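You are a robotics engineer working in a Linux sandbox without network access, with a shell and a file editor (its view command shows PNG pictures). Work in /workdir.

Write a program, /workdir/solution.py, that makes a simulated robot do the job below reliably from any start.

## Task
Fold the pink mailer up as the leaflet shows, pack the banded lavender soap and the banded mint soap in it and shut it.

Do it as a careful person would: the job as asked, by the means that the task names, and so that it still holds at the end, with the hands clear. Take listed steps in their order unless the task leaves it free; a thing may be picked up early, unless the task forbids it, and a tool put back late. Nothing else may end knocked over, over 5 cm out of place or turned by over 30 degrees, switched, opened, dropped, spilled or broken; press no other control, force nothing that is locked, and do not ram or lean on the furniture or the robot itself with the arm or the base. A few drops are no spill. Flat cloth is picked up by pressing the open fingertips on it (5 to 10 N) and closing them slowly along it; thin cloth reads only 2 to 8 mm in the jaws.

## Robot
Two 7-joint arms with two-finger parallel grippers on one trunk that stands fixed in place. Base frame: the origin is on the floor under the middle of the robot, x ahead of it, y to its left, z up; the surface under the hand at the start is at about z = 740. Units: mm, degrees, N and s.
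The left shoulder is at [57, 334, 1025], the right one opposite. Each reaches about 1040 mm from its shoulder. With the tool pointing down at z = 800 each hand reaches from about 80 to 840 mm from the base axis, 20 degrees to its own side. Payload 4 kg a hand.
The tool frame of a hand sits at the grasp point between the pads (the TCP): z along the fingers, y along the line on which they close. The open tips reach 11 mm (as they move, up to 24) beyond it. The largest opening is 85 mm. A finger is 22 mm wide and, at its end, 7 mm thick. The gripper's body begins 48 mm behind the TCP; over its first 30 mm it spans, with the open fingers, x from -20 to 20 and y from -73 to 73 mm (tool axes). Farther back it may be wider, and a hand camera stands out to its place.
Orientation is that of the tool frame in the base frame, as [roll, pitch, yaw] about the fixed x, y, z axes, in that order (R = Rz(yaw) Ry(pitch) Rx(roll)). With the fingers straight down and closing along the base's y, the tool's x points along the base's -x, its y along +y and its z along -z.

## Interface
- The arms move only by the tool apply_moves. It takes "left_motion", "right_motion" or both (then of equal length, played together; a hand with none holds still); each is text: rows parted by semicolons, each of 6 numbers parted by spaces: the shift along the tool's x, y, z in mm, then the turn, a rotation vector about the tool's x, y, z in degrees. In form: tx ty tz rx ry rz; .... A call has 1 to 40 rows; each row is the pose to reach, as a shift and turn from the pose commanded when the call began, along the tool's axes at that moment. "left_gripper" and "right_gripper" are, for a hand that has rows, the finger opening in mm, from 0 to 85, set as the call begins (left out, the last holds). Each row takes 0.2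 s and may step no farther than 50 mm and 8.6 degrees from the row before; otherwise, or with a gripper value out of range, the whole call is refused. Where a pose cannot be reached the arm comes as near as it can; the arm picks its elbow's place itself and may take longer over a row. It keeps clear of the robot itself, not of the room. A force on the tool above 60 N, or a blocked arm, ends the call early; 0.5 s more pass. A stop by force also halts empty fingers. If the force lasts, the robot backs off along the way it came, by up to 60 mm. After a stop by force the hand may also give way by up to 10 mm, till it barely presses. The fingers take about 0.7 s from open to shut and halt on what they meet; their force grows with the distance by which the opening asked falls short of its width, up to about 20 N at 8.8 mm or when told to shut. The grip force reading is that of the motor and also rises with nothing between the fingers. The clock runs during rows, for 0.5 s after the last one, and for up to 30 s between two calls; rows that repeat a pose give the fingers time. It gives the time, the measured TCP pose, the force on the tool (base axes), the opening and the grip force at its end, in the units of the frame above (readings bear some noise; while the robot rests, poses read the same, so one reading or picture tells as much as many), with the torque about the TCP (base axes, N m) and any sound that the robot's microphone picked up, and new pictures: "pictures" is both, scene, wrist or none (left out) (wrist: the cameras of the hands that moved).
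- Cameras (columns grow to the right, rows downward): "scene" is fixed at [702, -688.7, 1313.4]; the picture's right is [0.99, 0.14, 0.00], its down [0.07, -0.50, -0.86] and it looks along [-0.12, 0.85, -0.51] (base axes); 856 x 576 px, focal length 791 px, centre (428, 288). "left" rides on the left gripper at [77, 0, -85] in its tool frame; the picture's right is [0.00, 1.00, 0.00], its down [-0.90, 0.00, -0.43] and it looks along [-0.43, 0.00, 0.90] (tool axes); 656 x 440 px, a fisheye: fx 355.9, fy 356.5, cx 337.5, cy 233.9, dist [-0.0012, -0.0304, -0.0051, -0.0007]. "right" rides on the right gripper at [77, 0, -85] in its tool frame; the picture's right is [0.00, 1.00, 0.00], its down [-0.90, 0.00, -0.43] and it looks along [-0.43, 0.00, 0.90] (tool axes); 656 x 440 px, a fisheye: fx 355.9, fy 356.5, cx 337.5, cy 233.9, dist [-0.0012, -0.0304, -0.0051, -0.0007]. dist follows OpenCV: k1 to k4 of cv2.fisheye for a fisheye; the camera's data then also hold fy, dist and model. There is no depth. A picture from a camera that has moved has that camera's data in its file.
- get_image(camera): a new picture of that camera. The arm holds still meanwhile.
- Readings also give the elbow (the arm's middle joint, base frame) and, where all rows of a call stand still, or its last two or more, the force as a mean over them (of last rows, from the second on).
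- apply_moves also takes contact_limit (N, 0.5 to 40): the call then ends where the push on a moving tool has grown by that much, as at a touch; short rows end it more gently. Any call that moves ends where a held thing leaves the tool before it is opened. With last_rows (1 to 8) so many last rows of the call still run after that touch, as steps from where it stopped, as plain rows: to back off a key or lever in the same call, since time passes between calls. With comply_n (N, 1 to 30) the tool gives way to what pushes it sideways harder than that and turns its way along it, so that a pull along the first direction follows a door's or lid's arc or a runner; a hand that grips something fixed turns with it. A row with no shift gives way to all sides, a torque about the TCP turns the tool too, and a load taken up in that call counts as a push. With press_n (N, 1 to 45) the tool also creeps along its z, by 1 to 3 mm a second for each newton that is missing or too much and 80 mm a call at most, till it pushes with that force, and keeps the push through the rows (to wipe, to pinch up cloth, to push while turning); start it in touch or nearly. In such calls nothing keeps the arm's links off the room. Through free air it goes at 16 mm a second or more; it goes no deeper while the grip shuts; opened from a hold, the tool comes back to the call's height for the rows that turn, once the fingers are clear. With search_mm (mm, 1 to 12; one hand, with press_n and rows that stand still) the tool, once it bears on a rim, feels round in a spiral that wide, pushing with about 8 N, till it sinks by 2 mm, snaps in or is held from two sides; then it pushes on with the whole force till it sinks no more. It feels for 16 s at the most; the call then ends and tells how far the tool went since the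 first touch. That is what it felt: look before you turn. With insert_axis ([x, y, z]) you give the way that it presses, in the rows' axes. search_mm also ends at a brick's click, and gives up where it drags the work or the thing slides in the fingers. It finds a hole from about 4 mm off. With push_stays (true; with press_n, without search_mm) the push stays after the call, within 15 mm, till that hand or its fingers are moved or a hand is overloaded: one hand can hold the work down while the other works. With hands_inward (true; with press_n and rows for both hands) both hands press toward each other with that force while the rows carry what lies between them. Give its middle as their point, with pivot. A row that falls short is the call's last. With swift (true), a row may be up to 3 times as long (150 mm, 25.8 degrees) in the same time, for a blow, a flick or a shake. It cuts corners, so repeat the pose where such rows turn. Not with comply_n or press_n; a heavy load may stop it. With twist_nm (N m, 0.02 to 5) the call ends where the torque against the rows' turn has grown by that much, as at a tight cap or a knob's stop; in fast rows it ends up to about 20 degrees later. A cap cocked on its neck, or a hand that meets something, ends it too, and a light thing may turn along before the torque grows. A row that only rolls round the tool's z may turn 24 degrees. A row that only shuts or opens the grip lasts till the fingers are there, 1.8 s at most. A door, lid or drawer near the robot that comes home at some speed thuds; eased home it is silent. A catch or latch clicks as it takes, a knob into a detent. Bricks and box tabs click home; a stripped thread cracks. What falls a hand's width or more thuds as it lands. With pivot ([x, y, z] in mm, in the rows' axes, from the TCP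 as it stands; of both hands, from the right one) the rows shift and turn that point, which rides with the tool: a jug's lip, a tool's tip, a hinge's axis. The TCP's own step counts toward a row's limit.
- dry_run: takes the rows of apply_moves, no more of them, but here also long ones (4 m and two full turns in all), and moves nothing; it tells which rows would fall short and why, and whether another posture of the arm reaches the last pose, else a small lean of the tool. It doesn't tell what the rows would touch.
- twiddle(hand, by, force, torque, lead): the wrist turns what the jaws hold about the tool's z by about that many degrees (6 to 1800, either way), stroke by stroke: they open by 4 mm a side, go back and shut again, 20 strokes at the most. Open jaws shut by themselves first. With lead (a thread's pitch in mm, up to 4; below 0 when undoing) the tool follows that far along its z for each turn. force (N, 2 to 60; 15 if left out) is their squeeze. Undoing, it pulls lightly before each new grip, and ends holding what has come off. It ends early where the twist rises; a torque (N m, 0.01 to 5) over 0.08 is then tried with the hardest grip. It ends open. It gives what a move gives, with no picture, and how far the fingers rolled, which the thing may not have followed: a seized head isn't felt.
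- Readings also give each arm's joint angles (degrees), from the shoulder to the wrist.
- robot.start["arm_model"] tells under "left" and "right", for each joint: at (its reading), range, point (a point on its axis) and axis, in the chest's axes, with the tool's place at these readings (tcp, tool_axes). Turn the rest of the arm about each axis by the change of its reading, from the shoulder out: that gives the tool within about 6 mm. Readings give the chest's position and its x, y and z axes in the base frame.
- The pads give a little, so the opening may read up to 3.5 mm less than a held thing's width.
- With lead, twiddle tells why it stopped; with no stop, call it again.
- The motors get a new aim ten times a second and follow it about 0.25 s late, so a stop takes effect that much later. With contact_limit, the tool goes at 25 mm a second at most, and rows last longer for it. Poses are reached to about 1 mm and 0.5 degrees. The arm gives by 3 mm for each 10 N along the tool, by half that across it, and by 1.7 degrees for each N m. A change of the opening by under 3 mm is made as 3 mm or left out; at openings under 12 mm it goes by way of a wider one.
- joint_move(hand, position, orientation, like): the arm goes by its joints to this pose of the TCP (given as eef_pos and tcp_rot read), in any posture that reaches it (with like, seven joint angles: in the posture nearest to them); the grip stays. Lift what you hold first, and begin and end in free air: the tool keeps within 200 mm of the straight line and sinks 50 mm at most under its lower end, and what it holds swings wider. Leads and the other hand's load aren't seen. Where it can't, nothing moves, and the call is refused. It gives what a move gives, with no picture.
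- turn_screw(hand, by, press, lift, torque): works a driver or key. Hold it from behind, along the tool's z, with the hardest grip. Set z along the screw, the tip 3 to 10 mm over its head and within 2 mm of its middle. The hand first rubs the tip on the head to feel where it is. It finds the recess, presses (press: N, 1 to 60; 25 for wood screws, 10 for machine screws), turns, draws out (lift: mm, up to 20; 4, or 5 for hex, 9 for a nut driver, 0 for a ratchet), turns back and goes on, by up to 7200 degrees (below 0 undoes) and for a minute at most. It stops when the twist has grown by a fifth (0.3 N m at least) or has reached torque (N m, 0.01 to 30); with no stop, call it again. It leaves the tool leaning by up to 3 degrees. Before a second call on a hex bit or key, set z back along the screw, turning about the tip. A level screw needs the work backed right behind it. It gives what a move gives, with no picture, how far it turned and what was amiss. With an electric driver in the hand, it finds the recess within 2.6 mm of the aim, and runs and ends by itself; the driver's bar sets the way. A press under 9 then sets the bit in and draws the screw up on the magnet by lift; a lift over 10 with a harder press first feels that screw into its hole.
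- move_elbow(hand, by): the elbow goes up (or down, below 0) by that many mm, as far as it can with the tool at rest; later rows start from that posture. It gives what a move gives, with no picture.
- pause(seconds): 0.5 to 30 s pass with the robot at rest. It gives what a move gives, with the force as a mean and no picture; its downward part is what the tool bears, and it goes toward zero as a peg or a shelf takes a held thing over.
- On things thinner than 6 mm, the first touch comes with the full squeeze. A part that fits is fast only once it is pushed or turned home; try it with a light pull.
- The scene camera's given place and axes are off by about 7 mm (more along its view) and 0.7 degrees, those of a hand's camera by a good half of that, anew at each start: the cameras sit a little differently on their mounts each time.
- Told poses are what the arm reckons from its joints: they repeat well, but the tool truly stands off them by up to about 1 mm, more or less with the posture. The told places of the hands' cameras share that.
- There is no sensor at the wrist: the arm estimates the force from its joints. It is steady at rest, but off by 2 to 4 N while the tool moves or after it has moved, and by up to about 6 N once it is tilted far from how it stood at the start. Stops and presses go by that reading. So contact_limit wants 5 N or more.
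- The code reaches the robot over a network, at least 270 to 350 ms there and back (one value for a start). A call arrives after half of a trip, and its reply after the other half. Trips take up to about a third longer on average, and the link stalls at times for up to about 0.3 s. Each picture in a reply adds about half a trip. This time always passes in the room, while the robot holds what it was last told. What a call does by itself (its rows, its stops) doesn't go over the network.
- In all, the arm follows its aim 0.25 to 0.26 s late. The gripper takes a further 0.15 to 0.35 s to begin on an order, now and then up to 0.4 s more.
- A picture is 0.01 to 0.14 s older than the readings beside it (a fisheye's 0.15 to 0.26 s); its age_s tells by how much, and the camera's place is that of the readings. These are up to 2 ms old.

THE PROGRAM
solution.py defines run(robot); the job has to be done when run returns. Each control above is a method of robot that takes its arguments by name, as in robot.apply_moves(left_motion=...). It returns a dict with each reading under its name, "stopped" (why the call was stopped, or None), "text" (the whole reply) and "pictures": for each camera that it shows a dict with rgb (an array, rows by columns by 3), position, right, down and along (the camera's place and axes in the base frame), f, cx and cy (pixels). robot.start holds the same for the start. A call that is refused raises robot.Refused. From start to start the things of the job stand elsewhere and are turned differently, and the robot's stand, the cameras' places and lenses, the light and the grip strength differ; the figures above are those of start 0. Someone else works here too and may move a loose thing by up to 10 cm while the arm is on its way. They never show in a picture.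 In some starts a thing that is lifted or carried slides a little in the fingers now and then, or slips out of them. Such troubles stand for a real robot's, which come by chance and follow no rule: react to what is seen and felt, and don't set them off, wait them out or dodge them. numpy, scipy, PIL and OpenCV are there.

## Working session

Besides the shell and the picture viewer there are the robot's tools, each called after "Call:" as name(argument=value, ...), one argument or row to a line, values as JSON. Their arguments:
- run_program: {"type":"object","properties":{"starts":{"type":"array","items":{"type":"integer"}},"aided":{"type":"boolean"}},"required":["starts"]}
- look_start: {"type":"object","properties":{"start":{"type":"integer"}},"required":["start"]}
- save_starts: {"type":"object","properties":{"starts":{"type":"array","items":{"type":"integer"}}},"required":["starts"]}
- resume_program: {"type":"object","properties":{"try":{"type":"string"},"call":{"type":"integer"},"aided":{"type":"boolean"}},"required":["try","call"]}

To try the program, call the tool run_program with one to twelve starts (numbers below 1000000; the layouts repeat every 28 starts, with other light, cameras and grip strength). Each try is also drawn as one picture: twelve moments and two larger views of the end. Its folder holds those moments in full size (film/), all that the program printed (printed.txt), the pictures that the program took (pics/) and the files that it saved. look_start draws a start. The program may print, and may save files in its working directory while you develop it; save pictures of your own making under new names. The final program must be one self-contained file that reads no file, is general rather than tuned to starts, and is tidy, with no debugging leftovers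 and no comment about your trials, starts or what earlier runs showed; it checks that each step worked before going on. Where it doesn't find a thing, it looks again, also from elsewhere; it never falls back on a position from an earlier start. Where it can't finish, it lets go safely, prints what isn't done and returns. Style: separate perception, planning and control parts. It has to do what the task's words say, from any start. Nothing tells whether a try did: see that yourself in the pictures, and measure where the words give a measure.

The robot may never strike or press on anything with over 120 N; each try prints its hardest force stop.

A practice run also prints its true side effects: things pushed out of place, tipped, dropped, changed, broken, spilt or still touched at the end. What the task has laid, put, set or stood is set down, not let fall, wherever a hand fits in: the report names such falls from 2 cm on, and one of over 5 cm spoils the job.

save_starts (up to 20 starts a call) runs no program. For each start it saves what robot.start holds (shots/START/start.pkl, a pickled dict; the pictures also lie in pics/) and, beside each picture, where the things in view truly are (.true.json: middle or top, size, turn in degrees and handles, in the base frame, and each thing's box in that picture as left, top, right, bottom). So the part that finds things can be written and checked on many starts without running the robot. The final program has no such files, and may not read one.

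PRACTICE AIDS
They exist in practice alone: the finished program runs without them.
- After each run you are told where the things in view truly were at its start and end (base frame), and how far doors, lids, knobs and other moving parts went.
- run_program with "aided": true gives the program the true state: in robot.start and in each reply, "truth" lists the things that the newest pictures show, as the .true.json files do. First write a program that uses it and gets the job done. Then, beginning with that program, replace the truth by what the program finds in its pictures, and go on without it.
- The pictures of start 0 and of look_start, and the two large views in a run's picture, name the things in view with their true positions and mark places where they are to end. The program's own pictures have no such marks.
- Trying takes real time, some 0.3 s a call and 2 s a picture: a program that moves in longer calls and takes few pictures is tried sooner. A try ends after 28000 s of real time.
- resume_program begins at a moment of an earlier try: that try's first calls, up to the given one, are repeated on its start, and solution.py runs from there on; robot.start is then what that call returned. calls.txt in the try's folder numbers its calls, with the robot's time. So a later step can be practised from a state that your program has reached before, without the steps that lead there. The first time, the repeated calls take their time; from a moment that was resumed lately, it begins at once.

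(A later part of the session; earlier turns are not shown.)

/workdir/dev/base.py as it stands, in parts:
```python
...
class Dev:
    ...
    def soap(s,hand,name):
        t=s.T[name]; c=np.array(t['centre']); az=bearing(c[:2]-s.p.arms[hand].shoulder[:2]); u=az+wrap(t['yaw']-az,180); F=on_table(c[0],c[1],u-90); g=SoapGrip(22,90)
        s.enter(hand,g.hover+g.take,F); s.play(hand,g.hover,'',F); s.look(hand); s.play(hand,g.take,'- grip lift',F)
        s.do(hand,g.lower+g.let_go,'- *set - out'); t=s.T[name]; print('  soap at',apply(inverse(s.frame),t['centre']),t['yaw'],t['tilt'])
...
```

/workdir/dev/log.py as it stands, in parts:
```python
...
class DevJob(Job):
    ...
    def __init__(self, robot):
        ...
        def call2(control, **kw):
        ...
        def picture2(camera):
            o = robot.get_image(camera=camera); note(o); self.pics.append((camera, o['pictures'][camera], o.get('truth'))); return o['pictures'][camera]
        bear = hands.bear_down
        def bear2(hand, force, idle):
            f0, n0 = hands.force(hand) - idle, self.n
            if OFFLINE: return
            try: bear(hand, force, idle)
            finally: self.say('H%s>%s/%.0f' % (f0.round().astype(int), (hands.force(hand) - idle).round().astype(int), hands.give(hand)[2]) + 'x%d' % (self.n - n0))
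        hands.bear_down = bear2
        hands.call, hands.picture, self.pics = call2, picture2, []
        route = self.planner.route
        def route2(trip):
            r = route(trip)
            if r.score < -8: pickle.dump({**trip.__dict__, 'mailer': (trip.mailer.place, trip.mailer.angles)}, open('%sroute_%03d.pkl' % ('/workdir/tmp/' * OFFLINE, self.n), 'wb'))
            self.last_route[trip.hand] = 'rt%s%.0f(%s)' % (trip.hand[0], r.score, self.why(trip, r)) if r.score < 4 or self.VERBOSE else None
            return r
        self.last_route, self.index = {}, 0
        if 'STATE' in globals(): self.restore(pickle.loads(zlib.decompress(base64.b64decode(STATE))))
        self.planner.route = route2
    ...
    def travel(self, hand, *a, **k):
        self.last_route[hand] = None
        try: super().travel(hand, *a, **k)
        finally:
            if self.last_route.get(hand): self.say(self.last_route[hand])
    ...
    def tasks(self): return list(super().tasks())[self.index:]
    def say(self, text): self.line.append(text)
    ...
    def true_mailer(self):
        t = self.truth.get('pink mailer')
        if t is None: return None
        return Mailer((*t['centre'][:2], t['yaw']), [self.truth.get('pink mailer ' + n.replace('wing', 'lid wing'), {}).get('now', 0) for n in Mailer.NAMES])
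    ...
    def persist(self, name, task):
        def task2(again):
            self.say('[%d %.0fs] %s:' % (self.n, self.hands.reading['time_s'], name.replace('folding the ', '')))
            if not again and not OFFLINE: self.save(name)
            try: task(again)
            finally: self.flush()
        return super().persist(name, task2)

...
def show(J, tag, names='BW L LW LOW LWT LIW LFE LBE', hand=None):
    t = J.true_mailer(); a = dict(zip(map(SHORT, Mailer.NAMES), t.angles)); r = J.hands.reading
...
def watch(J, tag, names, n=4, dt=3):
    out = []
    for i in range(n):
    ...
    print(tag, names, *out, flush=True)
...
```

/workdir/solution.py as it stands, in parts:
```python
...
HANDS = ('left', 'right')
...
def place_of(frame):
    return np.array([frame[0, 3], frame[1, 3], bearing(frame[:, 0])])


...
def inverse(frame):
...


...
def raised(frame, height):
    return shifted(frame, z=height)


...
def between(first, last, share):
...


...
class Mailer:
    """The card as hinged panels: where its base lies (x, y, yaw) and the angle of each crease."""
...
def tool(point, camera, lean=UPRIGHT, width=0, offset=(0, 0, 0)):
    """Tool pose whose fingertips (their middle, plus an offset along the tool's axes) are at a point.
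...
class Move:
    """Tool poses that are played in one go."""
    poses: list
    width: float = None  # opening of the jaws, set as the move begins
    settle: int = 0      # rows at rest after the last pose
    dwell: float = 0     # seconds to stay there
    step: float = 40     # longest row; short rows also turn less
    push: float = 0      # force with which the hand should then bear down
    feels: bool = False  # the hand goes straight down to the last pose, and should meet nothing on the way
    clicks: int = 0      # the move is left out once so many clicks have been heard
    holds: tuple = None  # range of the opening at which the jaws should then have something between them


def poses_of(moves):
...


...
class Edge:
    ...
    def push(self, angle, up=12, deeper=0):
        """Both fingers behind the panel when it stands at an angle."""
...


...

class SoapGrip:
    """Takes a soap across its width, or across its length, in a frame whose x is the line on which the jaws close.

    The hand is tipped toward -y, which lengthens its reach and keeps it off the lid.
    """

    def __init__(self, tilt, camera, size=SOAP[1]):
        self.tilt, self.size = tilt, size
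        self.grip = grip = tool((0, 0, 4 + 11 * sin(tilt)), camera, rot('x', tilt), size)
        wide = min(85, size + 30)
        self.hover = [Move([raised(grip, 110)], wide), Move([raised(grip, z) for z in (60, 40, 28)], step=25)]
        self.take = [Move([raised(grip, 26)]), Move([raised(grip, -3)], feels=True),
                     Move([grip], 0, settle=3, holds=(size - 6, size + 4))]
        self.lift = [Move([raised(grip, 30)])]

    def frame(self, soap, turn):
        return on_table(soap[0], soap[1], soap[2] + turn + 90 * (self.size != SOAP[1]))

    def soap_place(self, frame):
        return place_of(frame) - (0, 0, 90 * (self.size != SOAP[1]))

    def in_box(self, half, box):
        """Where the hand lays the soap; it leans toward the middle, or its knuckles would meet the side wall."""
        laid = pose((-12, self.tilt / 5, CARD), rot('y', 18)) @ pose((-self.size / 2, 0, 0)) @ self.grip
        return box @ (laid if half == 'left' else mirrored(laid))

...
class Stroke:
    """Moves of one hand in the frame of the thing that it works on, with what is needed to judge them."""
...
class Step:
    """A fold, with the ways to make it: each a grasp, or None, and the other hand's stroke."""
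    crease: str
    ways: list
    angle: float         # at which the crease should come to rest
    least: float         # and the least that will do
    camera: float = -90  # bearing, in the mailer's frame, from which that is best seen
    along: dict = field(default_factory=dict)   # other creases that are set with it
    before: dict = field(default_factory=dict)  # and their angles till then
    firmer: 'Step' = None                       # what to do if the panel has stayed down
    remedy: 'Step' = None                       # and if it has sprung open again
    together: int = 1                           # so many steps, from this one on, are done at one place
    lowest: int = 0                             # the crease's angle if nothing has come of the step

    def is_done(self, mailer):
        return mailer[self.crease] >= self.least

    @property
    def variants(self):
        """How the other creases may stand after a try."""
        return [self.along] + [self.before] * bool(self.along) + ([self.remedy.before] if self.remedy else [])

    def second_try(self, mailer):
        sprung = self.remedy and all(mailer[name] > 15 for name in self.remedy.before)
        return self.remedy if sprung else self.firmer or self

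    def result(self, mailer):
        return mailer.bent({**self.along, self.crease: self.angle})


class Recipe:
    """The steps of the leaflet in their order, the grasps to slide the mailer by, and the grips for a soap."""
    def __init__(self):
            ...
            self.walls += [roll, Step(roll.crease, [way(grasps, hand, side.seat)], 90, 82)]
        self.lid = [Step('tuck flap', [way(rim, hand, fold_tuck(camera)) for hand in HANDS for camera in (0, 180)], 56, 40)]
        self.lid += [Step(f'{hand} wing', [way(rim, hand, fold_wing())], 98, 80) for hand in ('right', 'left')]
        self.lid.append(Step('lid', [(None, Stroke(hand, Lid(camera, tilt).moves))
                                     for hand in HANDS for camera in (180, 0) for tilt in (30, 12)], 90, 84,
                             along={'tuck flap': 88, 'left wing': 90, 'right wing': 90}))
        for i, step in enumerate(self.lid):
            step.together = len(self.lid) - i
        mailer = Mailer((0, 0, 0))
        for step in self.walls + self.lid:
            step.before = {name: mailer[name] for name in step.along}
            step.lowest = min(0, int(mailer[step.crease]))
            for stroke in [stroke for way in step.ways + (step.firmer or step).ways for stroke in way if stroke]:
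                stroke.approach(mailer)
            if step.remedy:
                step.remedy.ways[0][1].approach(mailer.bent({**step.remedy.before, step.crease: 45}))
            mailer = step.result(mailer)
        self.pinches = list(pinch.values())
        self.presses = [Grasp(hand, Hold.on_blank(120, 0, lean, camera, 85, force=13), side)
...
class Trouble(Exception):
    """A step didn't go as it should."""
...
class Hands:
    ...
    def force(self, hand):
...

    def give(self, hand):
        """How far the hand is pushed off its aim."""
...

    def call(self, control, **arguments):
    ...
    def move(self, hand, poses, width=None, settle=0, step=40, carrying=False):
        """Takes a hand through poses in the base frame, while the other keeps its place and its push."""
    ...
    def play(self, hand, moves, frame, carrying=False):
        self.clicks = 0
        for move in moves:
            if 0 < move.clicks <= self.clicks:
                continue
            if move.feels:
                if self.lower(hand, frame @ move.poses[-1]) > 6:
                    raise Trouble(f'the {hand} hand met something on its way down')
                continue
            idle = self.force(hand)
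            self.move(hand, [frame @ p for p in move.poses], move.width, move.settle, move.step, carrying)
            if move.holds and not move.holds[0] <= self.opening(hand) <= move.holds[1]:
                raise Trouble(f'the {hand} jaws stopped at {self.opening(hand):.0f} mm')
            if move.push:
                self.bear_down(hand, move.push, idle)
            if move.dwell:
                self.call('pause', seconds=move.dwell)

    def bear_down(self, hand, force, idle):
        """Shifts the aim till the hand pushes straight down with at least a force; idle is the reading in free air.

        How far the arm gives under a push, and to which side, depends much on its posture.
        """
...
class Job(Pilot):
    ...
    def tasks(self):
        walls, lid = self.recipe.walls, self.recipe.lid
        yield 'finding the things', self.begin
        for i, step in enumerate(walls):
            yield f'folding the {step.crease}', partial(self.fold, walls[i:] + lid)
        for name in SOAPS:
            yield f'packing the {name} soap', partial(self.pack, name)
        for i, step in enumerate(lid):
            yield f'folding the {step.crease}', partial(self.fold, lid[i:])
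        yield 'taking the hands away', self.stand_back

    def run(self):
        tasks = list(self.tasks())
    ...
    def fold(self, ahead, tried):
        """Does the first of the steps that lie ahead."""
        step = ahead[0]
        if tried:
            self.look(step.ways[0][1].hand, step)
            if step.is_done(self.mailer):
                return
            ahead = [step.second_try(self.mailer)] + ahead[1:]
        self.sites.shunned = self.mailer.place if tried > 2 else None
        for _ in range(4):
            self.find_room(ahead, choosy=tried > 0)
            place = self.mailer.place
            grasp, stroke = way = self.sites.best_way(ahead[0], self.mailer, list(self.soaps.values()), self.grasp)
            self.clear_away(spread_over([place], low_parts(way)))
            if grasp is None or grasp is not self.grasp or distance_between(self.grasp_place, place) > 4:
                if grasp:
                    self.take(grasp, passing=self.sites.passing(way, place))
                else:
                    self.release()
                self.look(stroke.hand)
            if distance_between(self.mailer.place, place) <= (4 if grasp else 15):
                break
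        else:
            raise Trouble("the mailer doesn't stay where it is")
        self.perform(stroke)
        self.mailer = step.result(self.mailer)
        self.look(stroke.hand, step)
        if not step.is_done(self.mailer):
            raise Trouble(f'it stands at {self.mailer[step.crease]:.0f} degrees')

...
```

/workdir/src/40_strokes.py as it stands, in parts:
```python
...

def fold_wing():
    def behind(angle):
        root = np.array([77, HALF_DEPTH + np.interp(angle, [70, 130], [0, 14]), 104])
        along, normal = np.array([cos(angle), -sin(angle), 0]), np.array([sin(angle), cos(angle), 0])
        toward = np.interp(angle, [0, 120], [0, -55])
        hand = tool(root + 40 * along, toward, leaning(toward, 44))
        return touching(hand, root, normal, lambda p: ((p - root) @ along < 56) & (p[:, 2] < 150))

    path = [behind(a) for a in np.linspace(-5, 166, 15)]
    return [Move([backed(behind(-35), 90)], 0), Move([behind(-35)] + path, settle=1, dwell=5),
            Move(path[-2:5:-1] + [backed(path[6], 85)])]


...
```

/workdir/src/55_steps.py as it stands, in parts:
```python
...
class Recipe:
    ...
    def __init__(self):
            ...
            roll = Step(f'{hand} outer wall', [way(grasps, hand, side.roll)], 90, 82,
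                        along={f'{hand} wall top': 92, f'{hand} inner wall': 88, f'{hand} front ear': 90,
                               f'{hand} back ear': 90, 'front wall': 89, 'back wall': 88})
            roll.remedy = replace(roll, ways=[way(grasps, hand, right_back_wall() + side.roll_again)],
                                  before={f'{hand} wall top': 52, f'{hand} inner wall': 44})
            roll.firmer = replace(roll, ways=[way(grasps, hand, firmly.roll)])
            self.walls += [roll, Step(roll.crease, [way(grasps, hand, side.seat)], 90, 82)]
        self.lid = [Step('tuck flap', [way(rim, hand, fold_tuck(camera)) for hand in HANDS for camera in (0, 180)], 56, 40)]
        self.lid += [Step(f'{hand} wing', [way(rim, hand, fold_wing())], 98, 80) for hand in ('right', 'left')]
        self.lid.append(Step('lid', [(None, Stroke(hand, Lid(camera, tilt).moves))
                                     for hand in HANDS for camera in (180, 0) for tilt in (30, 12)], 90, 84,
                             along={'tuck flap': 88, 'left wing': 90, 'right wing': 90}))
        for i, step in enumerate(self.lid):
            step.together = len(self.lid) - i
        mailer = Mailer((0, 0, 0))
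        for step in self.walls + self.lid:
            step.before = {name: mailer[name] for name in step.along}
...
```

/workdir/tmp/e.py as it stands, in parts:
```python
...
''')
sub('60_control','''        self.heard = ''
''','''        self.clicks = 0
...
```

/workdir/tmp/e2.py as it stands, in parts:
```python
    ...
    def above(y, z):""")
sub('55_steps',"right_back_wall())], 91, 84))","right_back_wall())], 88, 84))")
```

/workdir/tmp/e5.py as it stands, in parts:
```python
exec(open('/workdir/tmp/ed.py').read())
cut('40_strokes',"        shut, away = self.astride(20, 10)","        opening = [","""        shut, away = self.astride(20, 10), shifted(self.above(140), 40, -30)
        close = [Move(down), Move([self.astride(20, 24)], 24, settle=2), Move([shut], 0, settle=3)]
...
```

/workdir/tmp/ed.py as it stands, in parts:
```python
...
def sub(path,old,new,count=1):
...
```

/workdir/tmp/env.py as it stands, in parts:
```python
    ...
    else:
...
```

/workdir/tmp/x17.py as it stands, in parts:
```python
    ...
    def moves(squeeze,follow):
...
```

```bash
cd /workdir && cat src/57_sites.py && cat tmp/ed.py && cat dev/dry.py
```

```text
class Sites:
    """Finds places on the table at which both arms can do some steps, and ways to slide the mailer there."""

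    GOOD, FAIR = 14.0, 8.0
    GRID = np.stack(np.meshgrid(np.arange(340, 661, 20), np.arange(-600, 601, 30), np.arange(-140, -29, 10)), -1).reshape(-1, 3)
    BASE = np.array([(x * HALF_WIDTH, y * HALF_DEPTH, 0) for x in (-1, 1) for y in (-1, 1)])

    def __init__(self, planner):
        self.planner, self.room = planner, planner.room
        self.known = {}
        self.shunned = None  # a place at which the present step keeps failing
        self.soap_cost = 2  # of a soap that has to be moved out of the way; grows when there is no room for it

    def support(self, points, places):
        return self.room.lookup(self.room.to_edge, placed(places, points)).min(-1)

    def firmness(self, grasp, places):
        """A score that falls as an arm that has to press hard is stretched out, and so gives way."""
        reach = np.linalg.norm((placed(places, grasp.feet).mean(1) - self.planner.arms[grasp.hand].shoulder)[:, :2], axis=1)
        return (900 + 15 * (30 - grasp.push) - reach) / 10

    def around(self, mailer, places):
        """Room between the mailer's panels and the things on the table."""
        points = placed(places, mailer.locate(EDGE_PANELS[::4], EDGE_POINTS[::4])) + (0, 0, TABLE_Z)
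        return self.room.lookup(self.room.space, points).min(-1)

    def judge(self, way, places):
        """For each place, the score of a way to fold and the joints along its stroke."""
        (grasp, stroke), planner = way, self.planner
        frames, each = np.array([on_table(*place) for place in places])[:, None], np.arange(len(places))
        limits, others = np.inf, None
        if grasp:
            courses, scores = planner.work_scores(grasp.hand, frames @ grasp.path)
            balls = planner.arms[grasp.hand].balls(courses[:, :, -1])
            apart = np.linalg.norm(balls - planner.arms[stroke.hand].shoulder, axis=-1).mean(-1)
            best = (np.minimum(scores, self.GOOD) + apart / 30).argmax(1)
            limits = np.minimum.reduce([scores[each, best], self.support(grasp.feet, places), self.firmness(grasp, places)])
            others = balls[each, best, None, None]
        courses, scores = planner.work_scores(stroke.hand, frames @ stroke.path, others=others, hands_too=False)
        return np.minimum(limits, scores.max(1)), courses[each, scores.argmax(1)]

    def way_scores(self, way, places, soaps):
        known = self.known.setdefault(way, {})
        new = [place for place in map(tuple, places) if place not in known]
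        if new:
            known.update(zip(new, self.judge(way, new)[0]))
        scores = np.array([known[place] for place in map(tuple, places)])
        if self.shunned is not None:
            scores = np.minimum(scores, np.maximum(5, np.linalg.norm((places - self.shunned)[:, :2], axis=1) / 6 - 5))
        return scores, soaps_met(soaps, spread_over(places, low_parts(way)))

    def passing(self, way, place):
        """The balls of the arm that folds, along its stroke."""
        return self.planner.arms[way[1].hand].balls(self.judge(way, [place])[1][0])

    def best_way(self, step, mailer, soaps, grasp):
        """The best way to do a step where the mailer is, keeping to the present grasp if there is little in it."""
        def merit(way):
            (score,), (met,) = self.way_scores(way, [mailer.place], soaps)
            return min(score, self.GOOD + 4) - 2 * self.soap_cost * met.sum() + 3 * (way[0] is grasp)

        return max(step.ways, key=merit)

    def slide(self, mailer, goal, soaps):
        """A way to the goal that keeps the mailer on the table and off the things on it, and the soaps that it meets."""
        middle = mailer.locate(EDGE_PANELS, EDGE_POINTS).mean(0, keepdims=True)
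        ends = placed([mailer.place, goal], middle)[:, 0, :2]
        turn = wrap(goal[2] - mailer.place[2])
        share = np.linspace(0, 1, 4 + int(max(abs(turn) / 8, np.linalg.norm(ends[1] - ends[0]) / 20)))
        bulges = [(0, 0)] + [(size * cos(a), size * sin(a)) for size in (40, 90) for a in range(0, 360, 45)]
        paths, costs = [], []
        for total in [turn] + [turn - 360 * np.sign(turn)] * int(abs(turn) > 120):
            for timing in (share, np.clip(2 * share - 1, 0, 1), np.clip(2 * share, 0, 1)):
                for bulge in bulges:
                    line = ends[0] + np.outer(share, ends[1] - ends[0]) + np.outer(sin(180 * share), bulge)
                    yaws = mailer.place[2] + total * timing
                    paths.append(np.c_[placed(np.c_[line, yaws], -middle)[:, 0, :2], yaws])
                    costs.append(np.linalg.norm(bulge) / 100 + 0.3 * (timing is not share) + abs(total) / 200)
        paths = np.array(paths)
        places, shape = paths.reshape(-1, 3), paths.shape[:2]
        around, under = self.around(mailer, places).reshape(shape), self.support(self.BASE, places).reshape(shape)
        free = (around.min(1) >= min(30, around[0, 0])) & (under.min(1) >= min(0, under[0, 0] - 10))
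        met = soaps_met(soaps, spread_over(places, lying_parts(mailer)), margin=4).reshape(*shape, -1)[:, 1:].any(1)
        best = np.where(free, np.array(costs) + 2 * self.soap_cost * met.sum(1), np.inf).argmin()
        return (paths[best], met[best]) if free[best] else (None, None)

    def step_scores(self, steps, places, soaps, floors):
        """The worst of the steps' scores for each place, and the soaps met; places are given up under their floors."""
        scores, met = np.full(len(places), self.GOOD), np.zeros((len(places), len(soaps)), bool)
        for step in steps:
            alive = np.flatnonzero(scores > floors)
            if not len(alive):
                break
            way_scores, way_met = map(np.array, zip(*(self.way_scores(way, places[alive], soaps) for way in step.ways)))
            best = (np.minimum(way_scores, self.GOOD) - self.soap_cost * way_met.sum(-1)).argmax(0), np.arange(len(alive))
            scores[alive] = np.minimum(scores[alive], way_scores[best])
            met[alive] |= way_met[best]
        return scores, met

    def choose(self, mailer, steps, soaps, least):
        """The way to the best place for some steps, which is a single place if it is best to stay, or None."""
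        places = np.vstack([mailer.place, self.GRID[self.support(self.BASE, self.GRID) > -10]])
        change = places - mailer.place
        costs = 2.5 + np.linalg.norm(change[:, :2], axis=1) / 100 + abs(wrap(change[:, 2])) / 60
        around = self.around(mailer, places) - 20
        costs[0], around[0] = 0, np.inf
        limits = np.minimum(self.GOOD, np.minimum(self.support(self.BASE, places) / 2 + 6, around))
        order = np.array([i for i in np.argsort(costs - limits) if limits[i] > least], int)
        best, best_merit = None, -np.inf
        for batch in np.split(order, np.arange(60, len(order), 60)):
            batch = batch[limits[batch] - costs[batch] > best_merit]
            scores, met = self.step_scores(steps, places[batch], soaps, np.maximum(least, best_merit + costs[batch]))
            merits = np.minimum(scores, limits[batch]) - costs[batch] - self.soap_cost * met.sum(1)
            merits[scores <= least] = -np.inf
            for i in np.argsort(-merits):
                if merits[i] <= best_merit:
                    break
                path, swept = self.slide(mailer, places[batch[i]], soaps) if batch[i] else (places[:1], met[i])
                merit = -np.inf if path is None else merits[i] - self.soap_cost * (swept & ~met[i]).sum()
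                if merit > best_merit:
                    best, best_merit = path, merit
        return best

    def next_place(self, mailer, steps, soaps, enough):
        """Stays if the first few steps score enough here; else gives the way to where as many as possible can be done."""
        here, together = mailer.place[None], steps[0].together
        score = self.step_scores(steps[:together], here, soaps, -np.inf)[0][0]
        faces_robot = abs(wrap(mailer.place[2] + 90)) < 75
        if faces_robot and min(score, self.support(self.BASE, here)[0] / 2 + 8) > enough:
            return here
        for count, least in [(n, self.FAIR) for n in range(len(steps), together - 1, -1)] + [(together, 4), (together, 0)]:
            path = self.choose(mailer, steps[:count], soaps, least)
            if path is not None:
                return path if distance_between(path[-1], mailer.place) > 15 else here
        return here

    def grasp_to_slide(self, grasps, path):
        """The grasp that takes the mailer farthest along a way, and that part of the way."""
        for share in (1, 0.7, 0.4):
            part = path[:max(2, round(share * len(path)))]
            frames = np.array([on_table(*place) for place in part])

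            def merit(grasp):
                poses = np.concatenate([frames[0] @ grasp.path, frames @ grasp.grip, frames[-1] @ grasp.path[::-1]])
                return min(self.planner.work_scores(grasp.hand, poses[None])[1].max(), self.support(grasp.feet, part).min())

            merits = np.minimum([merit(grasp) for grasp in grasps], self.GOOD + 6) - np.arange(len(grasps)) / len(grasps)
            if merits.max() > 8:
                break
        return grasps[merits.argmax()], part

    def soap_score(self, hand, poses, mailer):
        path = key_poses([raised(poses[0], 20)] + poses)
        return min(self.GOOD, self.planner.work_scores(hand, path[None], box=keep_out(mailer))[1].max())

    def pick(self, soap, grips, mailer, halves=()):
        """The best hand, grip and frame to take a soap by, with its score and, of some halves of the box, the one to lay it in."""
        choices = []
        for hand in HANDS:
            for rank, grip in enumerate(grips):
                laid = {half: grip.in_box(half, mailer.frame) for half in halves}
                limits = {half: self.planner.work_scores(hand, np.array([[raised(p, 200), raised(p, 100), p]]))[1].max()
                          for half, p in laid.items()} or {None: self.GOOD}
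                half = max(limits, key=lambda half: min(limits[half], self.GOOD) + (half != hand))
                for turn in (0, 180):
                    frame = grip.frame(soap, turn)
                    score = min(limits[half], self.soap_score(hand, [frame @ p for p in poses_of(grip.hover + grip.take)], mailer))
                    choices.append((score - rank * 0.8, Pick(hand, grip, turn, half, score)))
        return max(choices, key=lambda choice: choice[0])[1]

    def way_aside(self, mailer, soap, grips, soaps):
        """If the mailer keeps the arms from a soap: a short way to where it doesn't, else None."""
        least = self.pick(soap, grips, mailer).score + 4
        for shift in ((0, 70), (0, -70), (-60, 70), (-60, -70), (-60, 140), (-60, -140)) * int(least < self.GOOD - 4):
            goal = mailer.place + (*shift, 0)
            if self.pick(soap, grips, mailer.at(goal)).score > max(least, self.FAIR):
                path, met = self.slide(mailer, goal, soaps)
                if path is not None and not met.any():
                    return path
        return None

    def spot_aside(self, pick, soap, mailer, balls, other_soaps, next_grips):
        """A frame in which a soap can be set down out of the way of some balls, and taken up again, or None."""
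        shoulder = self.planner.arms[pick.hand].shoulder[:2]
        spots = np.stack(np.meshgrid(np.arange(200, 800, 20.0), np.arange(-1000, 1000, 20.0)), -1).reshape(-1, 2)
        reach = np.linalg.norm(spots - shoulder, axis=1)
        room = np.minimum(self.room.lookup(self.room.to_edge, spots) + 15, self.room.lookup(self.room.to_things, spots))
        spots, room, reach = (a[(reach > 300) & (reach < 720) & (room > 50)] for a in (spots, room, reach))
        balls = np.vstack([balls] + [(x, y, 0, 55) for x, y, _ in other_soaps])
        gaps = np.array([(np.linalg.norm(balls[:, :2] - spot, axis=1) - balls[:, 3]).min() for spot in spots])
        costs = (np.linalg.norm(spots - soap[:2], axis=1) / 4 + np.maximum(reach, 620) / 2
                 - np.minimum(gaps, 130) - 2 * np.minimum(room, 80))
        poses = poses_of(pick.grip.hover + pick.grip.take)
        for least in (self.FAIR, 3):
            for i in [i for i in np.argsort(costs) if gaps[i] > 55][:60]:
                for turn in (0, 45, -45):
                    frame = on_table(*spots[i], bearing(spots[i] - shoulder) - 90 + turn)
                    if (self.soap_score(pick.hand, [frame @ p for p in poses], mailer) > least
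                            and self.pick(pick.grip.soap_place(frame), next_grips, mailer).score > least + 3):
                        return frame
        self.soap_cost += 6
        return None


@dataclass
class Pick:
    hand: str
    grip: SoapGrip
    turn: float
    half: str
    score: float
    name: str = None


def first_stage(path):
    """As much of a way as the flat blank follows pressed fingertips, which creep on it, before it needs a new look."""
    change = path - path[0]
    near = (np.linalg.norm(change[:, :2], axis=1) < 190) & (abs(change[:, 2]) < 62)
    return path[:max(2, np.argmin(np.r_[near, False]))]


def with_wobble(path, point):
    """Adds small circles where a way mostly turns about the pressed point: only a sliding blank turns along."""
    travel = np.linalg.norm(np.diff(placed(path, point[None])[:, 0], axis=0), axis=1)
    result = [path[0]]
    for first, last, length in zip(path, path[1:], travel):
        radius = 5 * (length < 1.5 * abs(last[2] - first[2]))
        for share in np.linspace(0, 1, 6)[1:] if radius else [1]:
            result.append(first + (last - first) * share + radius * np.array([cos(360 * share) - 1, sin(360 * share), 0]))
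    return np.array(result)


def low_parts(way):
    return np.vstack([stroke.low for stroke in way if stroke])


def lying_parts(mailer):
    """Points (as balls) of the panels that are low enough to push a soap."""
    points = mailer.locate(EDGE_PANELS[::2], EDGE_POINTS[::2])
    return np.pad(points[points[:, 2] < 25], ((0, 0), (0, 1)))


def spread_over(places, balls):
    """Balls of the mailer's frame for each of some places."""
    return np.dstack([placed(places, balls[:, :3]), np.tile(balls[:, 3], (len(places), 1))])


def soaps_met(soaps, balls, margin=8):
    """For each set of balls, which of the soaps it comes near."""
    met = np.zeros((len(balls), len(soaps)), bool)
    half = np.array([SOAP[1], SOAP[0], 2 * SOAP[2]]) / 2
    for i, (x, y, yaw) in enumerate(soaps if balls.size else ()):
        met[:, i] = box_clearance(balls[..., :3], balls[..., 3], pose((x, y, 0), rot('z', yaw)), -half, half) < margin
    return met
def _p(path): return '/workdir/'+path if '/' in path else '/workdir/src/%s.py'%path
def sub(path,old,new,count=1):
    path=_p(path); s=open(path).read(); assert old in s,(path,old); open(path,'w').write(s.replace(old,new,count))
def cut(path,first,last,new):
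    path=_p(path); s=open(path).read(); a=s.index(first); b=s.index(last,a) if last else len(s); open(path,'w').write(s[:a]+new+s[b:])
"""Whole job, kinematics only. usage: dry.py [-v] start..."""
import os,re; os.environ['OMP_NUM_THREADS']=os.environ['OPENBLAS_NUM_THREADS']='1'
exec(open('/workdir/tmp/env.py').read())
exec(compile(open('/workdir/dev/log.py').read(),'log.py','exec'))
OFFLINE=True
class Stub:
    class Refused(Exception): pass
    def __init__(s,S):
        s.A={h:Arm(S,h) for h in HANDS}; s.q={h:np.array(S[h+'_joint angles']) for h in HANDS}; s.cmd={h:s.A[h].forward(s.q[h][None])[0][0] for h in HANDS}
        s.t=0; s.w={h:85 for h in HANDS}; s.start={**S,**s.reply()}; s.job=None; s.seen={}
    def reply(s,text=''):
        o={'time_s':s.t,'stopped':None,'text':text}
        for h in HANDS: o.update({h+'_eef_pos':s.cmd[h][:3,3],h+'_tcp_rot':roll_pitch_yaw(s.cmd[h][:3,:3]),h+'_joint angles':s.q[h].copy(),h+'_grip_width':s.w[h],h+'_force':[0,0,0]})
        return o
    def check(s,h,C):
        A=s.A[h]; B=A.balls(C); O=s.A[OTHER[h]].balls(s.q[OTHER[h]]); J=s.job
        lim=np.minimum(C-A.low,A.high-C).min(0); j=lim.argmin()
        for k,v,th in (('j%d'%(j+1),lim[j],6),('mg',A.margin(C).min(),3),('arms',arm_clearance(B,O,not J.holds(OTHER[h])).min(),5),('room',J.planner.room.clearance(B,RADII).min(),0),('trunk',trunk_clearance(B).min(),5)):
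            if v<th: J.say('!%d%s:%s=%.0f'%(J.n,h[0],k,v)); J.bad.append(v)
    def apply_moves(s,contact_limit=None,**kw):
        text=''
        for h in HANDS:
            if kw.get(h+'_motion'):
                v=np.array([r.split() for r in kw[h+'_motion'].split(';')],float); rows=np.array([s.cmd[h]@pose(r[:3],from_rotvec(r[3:])) for r in v])
                (C,),(sh,)=s.A[h].follow(s.q[h][None],rows[None]); s.q[h]=C[-1]; s.cmd[h]=rows[-1]; s.check(h,C)
                if sh>3: s.job.say('!short%.0f'%sh); s.job.bad.append(-sh)
        s.t+=len(rows)*.2+.85; return s.reply(text)
    def joint_move(s,hand,position,orientation,like):
        like=np.array(like); s.t+=abs(like-s.q[hand]).max()/20+1.3; s.check(hand,np.linspace(s.q[hand],like,20)); s.q[hand]=like; s.cmd[hand]=pose(position,rot('xyz',orientation)); return s.reply()
    def pause(s,seconds): s.t+=seconds+.3; return s.reply()
play0=Hands.play
Hands.play=lambda s,h,moves,F,carrying=False: play0(s,h,[replace(m,holds=None,push=0) for m in moves],F,carrying)
def dry(st,seed=0):
    S,T,R,m,soaps=setup(st); t=T['pink mailer']; robot=Stub(start(st)); rng=np.random.default_rng(seed+st); g=globals()
    class J(DevJob):
        bad=[]; kick=np.zeros(3); slides=0
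        def survey(s): s.mailer=Mailer((*t['centre'][:2],t['yaw'])); s.planner.room=R; s.soaps=dict(zip(SOAPS,soaps)); s.laid={}
        def view(s,c): robot.t+=.5; s.n+=1
        def perform(s,stroke,*a,**k):
            super().perform(stroke,*a,**k)
            if not isinstance(stroke,Grasp) and s.mailer['right back ear']<10: s.kick=rng.normal(0,1,3)*(2,2,3)
        def slide(s,grasp,path):
            s.slides+=1; p0=s.mailer.place; super().slide(grasp,path)
            if grasp in s.recipe.presses:
                g=grasp.grip[None,:3,3]; a,b=placed([p0,path[-1]],g)[:,0,:2]; yaw=p0[2]+0.5*(path[-1][2]-p0[2])
                s.kick=np.r_[placed([[*(a+0.68*(b-a)),yaw]],-g)[0,0,:2],yaw]-s.mailer.place; s.kick[2]=wrap(s.kick[2])
        def put_down(s,pick,laid,o):
            super().put_down(pick,laid,o)
            if np.linalg.norm(laid[:2,3]-s.mailer.place[:2])<70: s.laid[pick.name]=np.array([40*SIDE[pick.half],0])
        def say(s,text):
            if '-v' in sys.argv or text[0] in '!' or text.startswith(('rt','slide','pick')): super().say(text)
        def flush(s):
            if '-v' in sys.argv: super().flush()
    job=robot.job=J(robot)
    def fm(views,expected,*a,**k):
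        m=expected.at(expected.place+job.kick); job.kick=np.zeros(3); return m
    g['find_mailer']=fm; g['locate_soap']=lambda v,name,room,near=None: near if near is not None else dict(zip(SOAPS,soaps))[name]
    g['soap_in_box']=lambda v,name,m: job.laid.get(name)
    t0=time.time()
    import io,contextlib; out=io.StringIO()
    with contextlib.redirect_stdout(sys.stdout if '-v' in sys.argv else out):
        try: job.run()
        except Exception: print(traceback.format_exc()[-900:])
    text=out.getvalue().replace('The mailer is folded, packed and shut.\n','ok').replace('\n',' / ')
    print('== %d %s sim %.0f cpu %.0f jm %s: %s %s'%(st,m.place.round(),robot.t,time.time()-t0,job.spent.get('joint_move'),re.sub(r' sc14| w85| s50|(?<=pick)( )','',' '.join(job.line)).replace('pickl l t8 ','').replace('pickm r t8 ','').replace('slide','').replace('. ',' ').replace('.]',']').replace('[ ','[').replace('  ',' '),text),flush=True)
if __name__=='__main__':
    for st in [a for a in sys.argv[1:] if a[0]!='-']: dry(int(st))
```

View /workdir/tmp/a.png

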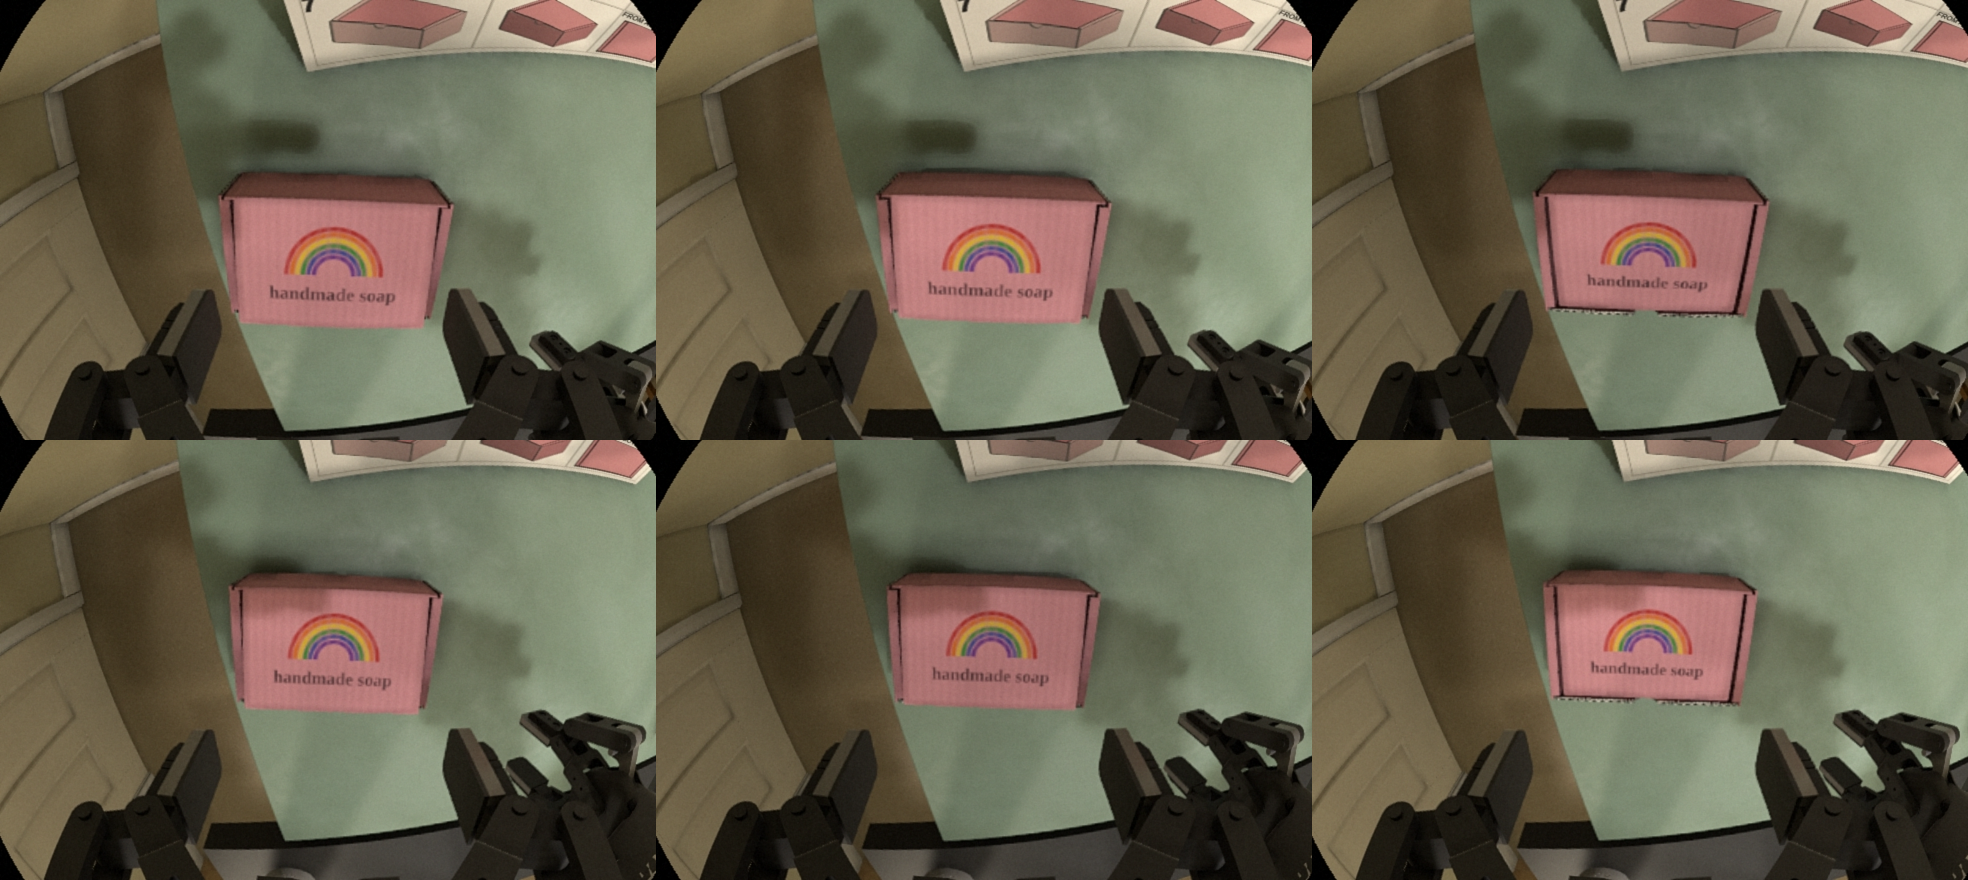

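```bash
cd /workdir && cat > tmp/p_a.py <<'E'
exec(open('/workdir/tmp/ed.py').read())
sub('40_strokes',"""    holds: tuple = None  # range of the opening at which the jaws should then have something between them
""","""    holds: tuple = None  # range of the opening at which the jaws should then have something between them
    gives: float = None  # the most by which the hand may then be kept above its aim
""")
sub('40_strokes',"""class SoapGrip:
""","""def press_lid(camera):
    \"\"\"Feels whether the lid is flush with the rim; a wing that has caught on a soap is freed by the same push.\"\"\"
    def at(z):
        return tool((0, -30, z), camera)

    return [Move([at(130)], 0), Move([at(90), at(60)], settle=2, dwell=2, step=10, gives=10),
            Move([at(74), at(130)], step=12)]


class SoapGrip:
""")
sub('55_steps',"""    lowest: int = 0                             # the crease's angle if nothing has come of the step
""","""    lowest: int = 0                             # the crease's angle if nothing has come of the step
    felt: bool = False                          # pictures alone don't tell that it is done
""")
sub('55_steps',"""        mailer = Mailer((0, 0, 0))
        for step in self.walls + self.lid:
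""","""        self.last_press = Step('lid', [(None, Stroke(hand, press_lid(camera))) for hand in HANDS for camera in (-90, 0, 180)],
                               90, 84, felt=True)
        mailer = Mailer((0, 0, 0))
        for step in self.walls + self.lid + [self.last_press]:
""")
sub('60_control',"""                self.call('pause', seconds=move.dwell)
""","""                self.call('pause', seconds=move.dwell)
            kept_up = self.give(hand)[2]
            if move.gives and kept_up > move.gives:
                self.move(hand, [raised(self.aim[hand], 70)], step=12)
                raise Trouble(f'the {hand} hand was kept {kept_up:.0f} mm above its aim')
""")
sub('70_job',"""        yield 'taking the hands away', self.stand_back

    def run""","""        yield 'pressing the lid home', partial(self.fold, [self.recipe.last_press])
        yield 'taking the hands away', self.stand_back

    def run""")
sub('70_job',"""            if step.is_done(self.mailer):
                return
""","""            if step.is_done(self.mailer) and not step.felt:
                return
""")
sub('dev/log.py',"""        hands.bear_down = bear2
""","""        hands.bear_down = bear2
        def call3(control, **kw):
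            try: return call2(control, **kw)
            finally:
                if control == 'pause' and self.mailer['left wing'] > 60: self.say('P' + ''.join('%s%.0f/%.0fN' % (h[0], hands.give(h)[2], hands.force(h)[2]) for h in HANDS if hands.give(h)[2] > 1))
""")
sub('dev/log.py',"hands.call, hands.picture, self.pics = call2, picture2, []","hands.call, hands.picture, self.pics = call3, picture2, []")
E
python tmp/p_a.py && cat > tmp/e_lid2.py <<'E'
N='L TF FW BW LW RW'
def experiment(J):
    step=J.recipe.lid[2]; s=step.ways[0][1]; hand=s.hand; F=J.mailer.frame; H=J.hands
    J.travel(hand,[F@p for p in poses_of(s.moves)])
    H.play(hand,s.moves[:1],F); P=s.moves[1].poses
    H.play(hand,[Move(P[:-4])],F); show(J,'117',N,hand)
    for a,p in ((129.4,P[-4]),(141.6,P[-3]),(147.7,between(P[-3],P[-2],.5)),(153.8,P[-2]),(160,between(P[-2],P[-1],.5)),(166,P[-1])):
        H.play(hand,[Move([p],settle=2)],F); t=J.true_mailer()
        print(a,'LW %.1f L %.1f BW %.1f'%(t['left wing'],t['lid'],t['back wall']),'F',F[:3,:3].T@H.force(hand),place_of(inverse(F)@t.frame),flush=True)
    H.play(hand,s.moves[2:],F); watch(J,'after',N,2,1)
    for name,task in J.tasks():
        ok=J.persist(name,task); show(J,name+str(ok),N)
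E
./mk runs/084_start387/state_495.pkl tmp/e_lid2.py && python -c "
import solution as s
K=s.Recipe(); print(len(K.last_press.ways))"
```

```text
6
```

Call:
resume_program(
  try="084_start387",
  call=495,
  aided=true,
)

```text
start 387: the program ran to its end; ended at 1533 s after 64 calls; force stops 0; side effects: none; picture: runs/086_start387/film.png
truly, at the start (base frame, mm): pink mailer middle [356.0, -12.0, 741.0], turned -66.0 degrees; banded lavender soap middle [515.0, 246.0, 749.0], turned 57.0 degrees; pink mailer inside top [360.0, -11.0, 743.0], turned -66.0 degrees; banded mint soap middle [585.0, -204.0, 749.0], turned 36.0 degrees; pink mailer right wall top middle [421.0, -155.0, 741.0], turned to 0.0 degrees (shut 90.0, open 0.0); pink mailer right inner wall middle [435.0, -187.0, 741.0], turned to 0.0 degrees (shut 90.0, open 0.0); pink mailer right outer wall middle [406.0, -122.0, 741.0], turned to -0.0 degrees (shut 90.0, open 0.0); pink mailer left lid wing middle [471.0, 150.0, 741.0], turned to 0.0 degrees (shut 90.0, open 0.0); pink mailer right back ear middle [479.0, -76.0, 741.0], turned to 0.0 degrees (shut 90.0, open 0.0); pink mailer left back ear middle [389.0, 122.0, 741.0], turned to 0.0 degrees (shut 90.0, open 0.0); pink mailer right front ear middle [324.0, -146.0, 741.0], turned to -0.0 degrees (shut 90.0, open 0.0); pink mailer left wall top middle [292.0, 131.0, 741.0], turned to 0.0 degrees (shut 90.0, open 0.0); pink mailer left outer wall middle [307.0, 98.0, 741.0], turned to -0.0 degrees (shut 90.0, open 0.0); pink mailer left inner wall middle [277.0, 163.0, 741.0], turned to 0.0 degrees (shut 90.0, open 0.0); pink mailer lid middle [513.0, 58.0, 741.0], turned to -0.0 degrees (shut 90.0, open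 0.0); pink mailer right lid wing middle [554.0, -34.0, 741.0], turned to 0.0 degrees (shut 90.0, open 0.0)
truly, at the end (base frame, mm): long mould wall middle [435.0, -443.0, 761.0], turned -180.0 degrees; short mould wall middle [490.0, -387.0, 761.0], turned -180.0 degrees; long mould wall middle [435.0, -495.0, 761.0], turned -180.0 degrees; short mould wall middle [315.0, -387.0, 761.0], turned -180.0 degrees
truly, parts that move: pink mailer right wall top turns from 90 (shut) to 0 (open) degrees: 0 at the start, 0 to 90.9 on the way, 90.7 at the end; pink mailer right inner wall turns from 90 (shut) to 0 (open) degrees: 0 at the start, 0 to 88.6 on the way, 88.6 at the end; pink mailer right outer wall turns from 90 (shut) to 0 (open) degrees: -0 at the start, -0 to 90.4 on the way, 89.6 at the end; pink mailer left lid wing turns from 90 (shut) to 0 (open) degrees: 0 at the start, 0 to 172 on the way, 102.3 at the end; pink mailer right back ear turns from 90 (shut) to 0 (open) degrees: 0 at the start, 0 to 0 on the way, 0 at the end; pink mailer left back ear turns from 90 (shut) to 0 (open) degrees: 0 at the start, 0 to 0 on the way, 0 at the end; pink mailer right front ear turns from 90 (shut) to 0 (open) degrees: -0 at the start, -0 to -0 on the way, -0 at the end; pink mailer left wall top turns from 90 (shut) to 0 (open) degrees: 0 at the start, 0 to 93.4 on the way, 93.2 at the end
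117 L-1 TF57 FW90 BW89 LW122 RW101 w0.0 give [-0.4 -0.6 -0.1]
129.4 LW 139.7 L -1.5 BW 89.4 F [-2.2  1.6  2.2] [-1.9  1.2 -0.8]
141.6 LW 155.4 L -1.7 BW 89.4 F [-2.1  0.2  2.4] [-1.9  1.2 -0.8]
147.7 LW 161.1 L -2.5 BW 89.4 F [-1.8  1.1  3.1] [-2.1  2.2 -0.8]
153.8 LW 167.1 L -2.5 BW 89.3 F [-1.6  1.1  2.3] [-2.1  2.2 -0.8]
160 LW 171.3 L -2.5 BW 89.3 F [-0.7  1.   1.8] [-2.1  2.2 -0.8]
166 LW 172.0 L -5.0 BW 88.6 F [-2.  -0.8  1.1] [-3.1  2.  -0.8]
after L TF FW BW LW RW -1.4/57.1/89.8/89.1/102.6/101.4 -1.3/57.1/89.8/89.1/102.6/101.4
Pr16/19N Pr16/19N [508 1416s] lid: STOP[509] stopped in row 2 (right hand): the held thing left the tool; the comma L516l e(2.2 -0.5 0.3) LWT110/93 LBE90/0 RWT104/91 RFE85/0 RBE76/0 S516l Pl10/19N L529l L=91 e(2.3 -0.5 -0.2) L91/79 TF86/99 LWT110/93 LBE90/0 LW90/102 RWT104/91 RFE84/0 RBE76/0 RW90/106
folding the lidTrue L79 TF99 FW89 BW91 LW102 RW106
[529 1474s] pressing the lid home: L532l e(2.1 -0.4 -0.1) L94/79 TF83/99 LWT111/93 LBE90/0 LW90/102 RWT105/91 RFE84/0 RBE76/0 RW90/106 S532l Pl19/39N
Trouble in pressing the lid home: the left hand was kept 19 mm above its aim
[541 1496s] pressing the lid home: L545l L=95 e(2.6 -0.2 -0.0) L95/82 TF82/96 LWT111/93 LFE97/90 LBE90/0 LW90/102 RWT105/91 RFE82/0 RBE76/0 RW90/101 L548l e(2.3 -0.3 -0.0) L97/82 TF80/96 LWT112/93 LFE97/90 LBE90/0 LW90/102 RWT105/91 RFE81/0 RBE76/0 RW90/101 S548l Pl4/8N L557l L=95 e(1.6 -0.2 0.1) LWT113/93 LFE98/90 LBE90/0 LW90/102 RWT106/91 RIW81/89 RFE80/0 RBE75/0 RW90/101
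pressing the lid homeTrue L92 TF88 FW89 BW91 LW102 RW101
[557 1520s] taking the hands away:
taking the hands awayTrue L92 TF88 FW89 BW91 LW102 RW101
FW89 BW91 L92 TF88 LOW90 LWT93 LIW86 LFE90 LBE0 LW102 ROW90 RWT91 RIW89 RFE0 RBE0 RW101
calls 559 sim 1532 real 156 {'apply_moves': [45, 109], 'joint_move': [2, 26], 'pause': [5, 21]}
```

```bash
cd /workdir && cat > tmp/p_b.py <<'E'
exec(open('/workdir/tmp/ed.py').read())
sub('40_strokes',"""def fold_wing():
""","""def fold_wing():
    \"\"\"Leaves the wing just past square, so that it later passes between the side wall and the soap.\"\"\"
""")
sub('40_strokes',"np.linspace(-5, 166, 15)","np.linspace(-5, 151, 14)")
sub('55_steps',"fold_wing())], 98, 80)","fold_wing())], 96, 82)")
E
python tmp/p_b.py && (python dev/dry.py 11 & python dev/dry.py 20; wait) 2>&1 | cut -c1-500 && ./mk && cp -r src keep/src_087 && python -c "import solution"
```

```text
== 11 [507. -96. -48.] sim 1116 cpu 21 jm [32, 255]: r [509 -90 -46]>[520 -120 -100] l [519 -117 -99]>[520 -120 -70] rtl-4(j8 sw25 x2) l [520 -120 -70]>[540 -150 -80] pickm r t20 s78 pickm r t8 ok
== 20 [365. -92. -62.] sim 1122 cpu 22 jm [45, 297]: pickl l t0 rtl-2(r9 sw22) Pl [366 -92 -62]>[400 90 -50] rtl-5(sw17 x2) r [392 38 -53]>[340 90 -80] r [340 88 -83]>[500 150 -100] rtr3(r10 x2) l [499 148 -104]>[500 180 -100] pickm r t8 ok
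```

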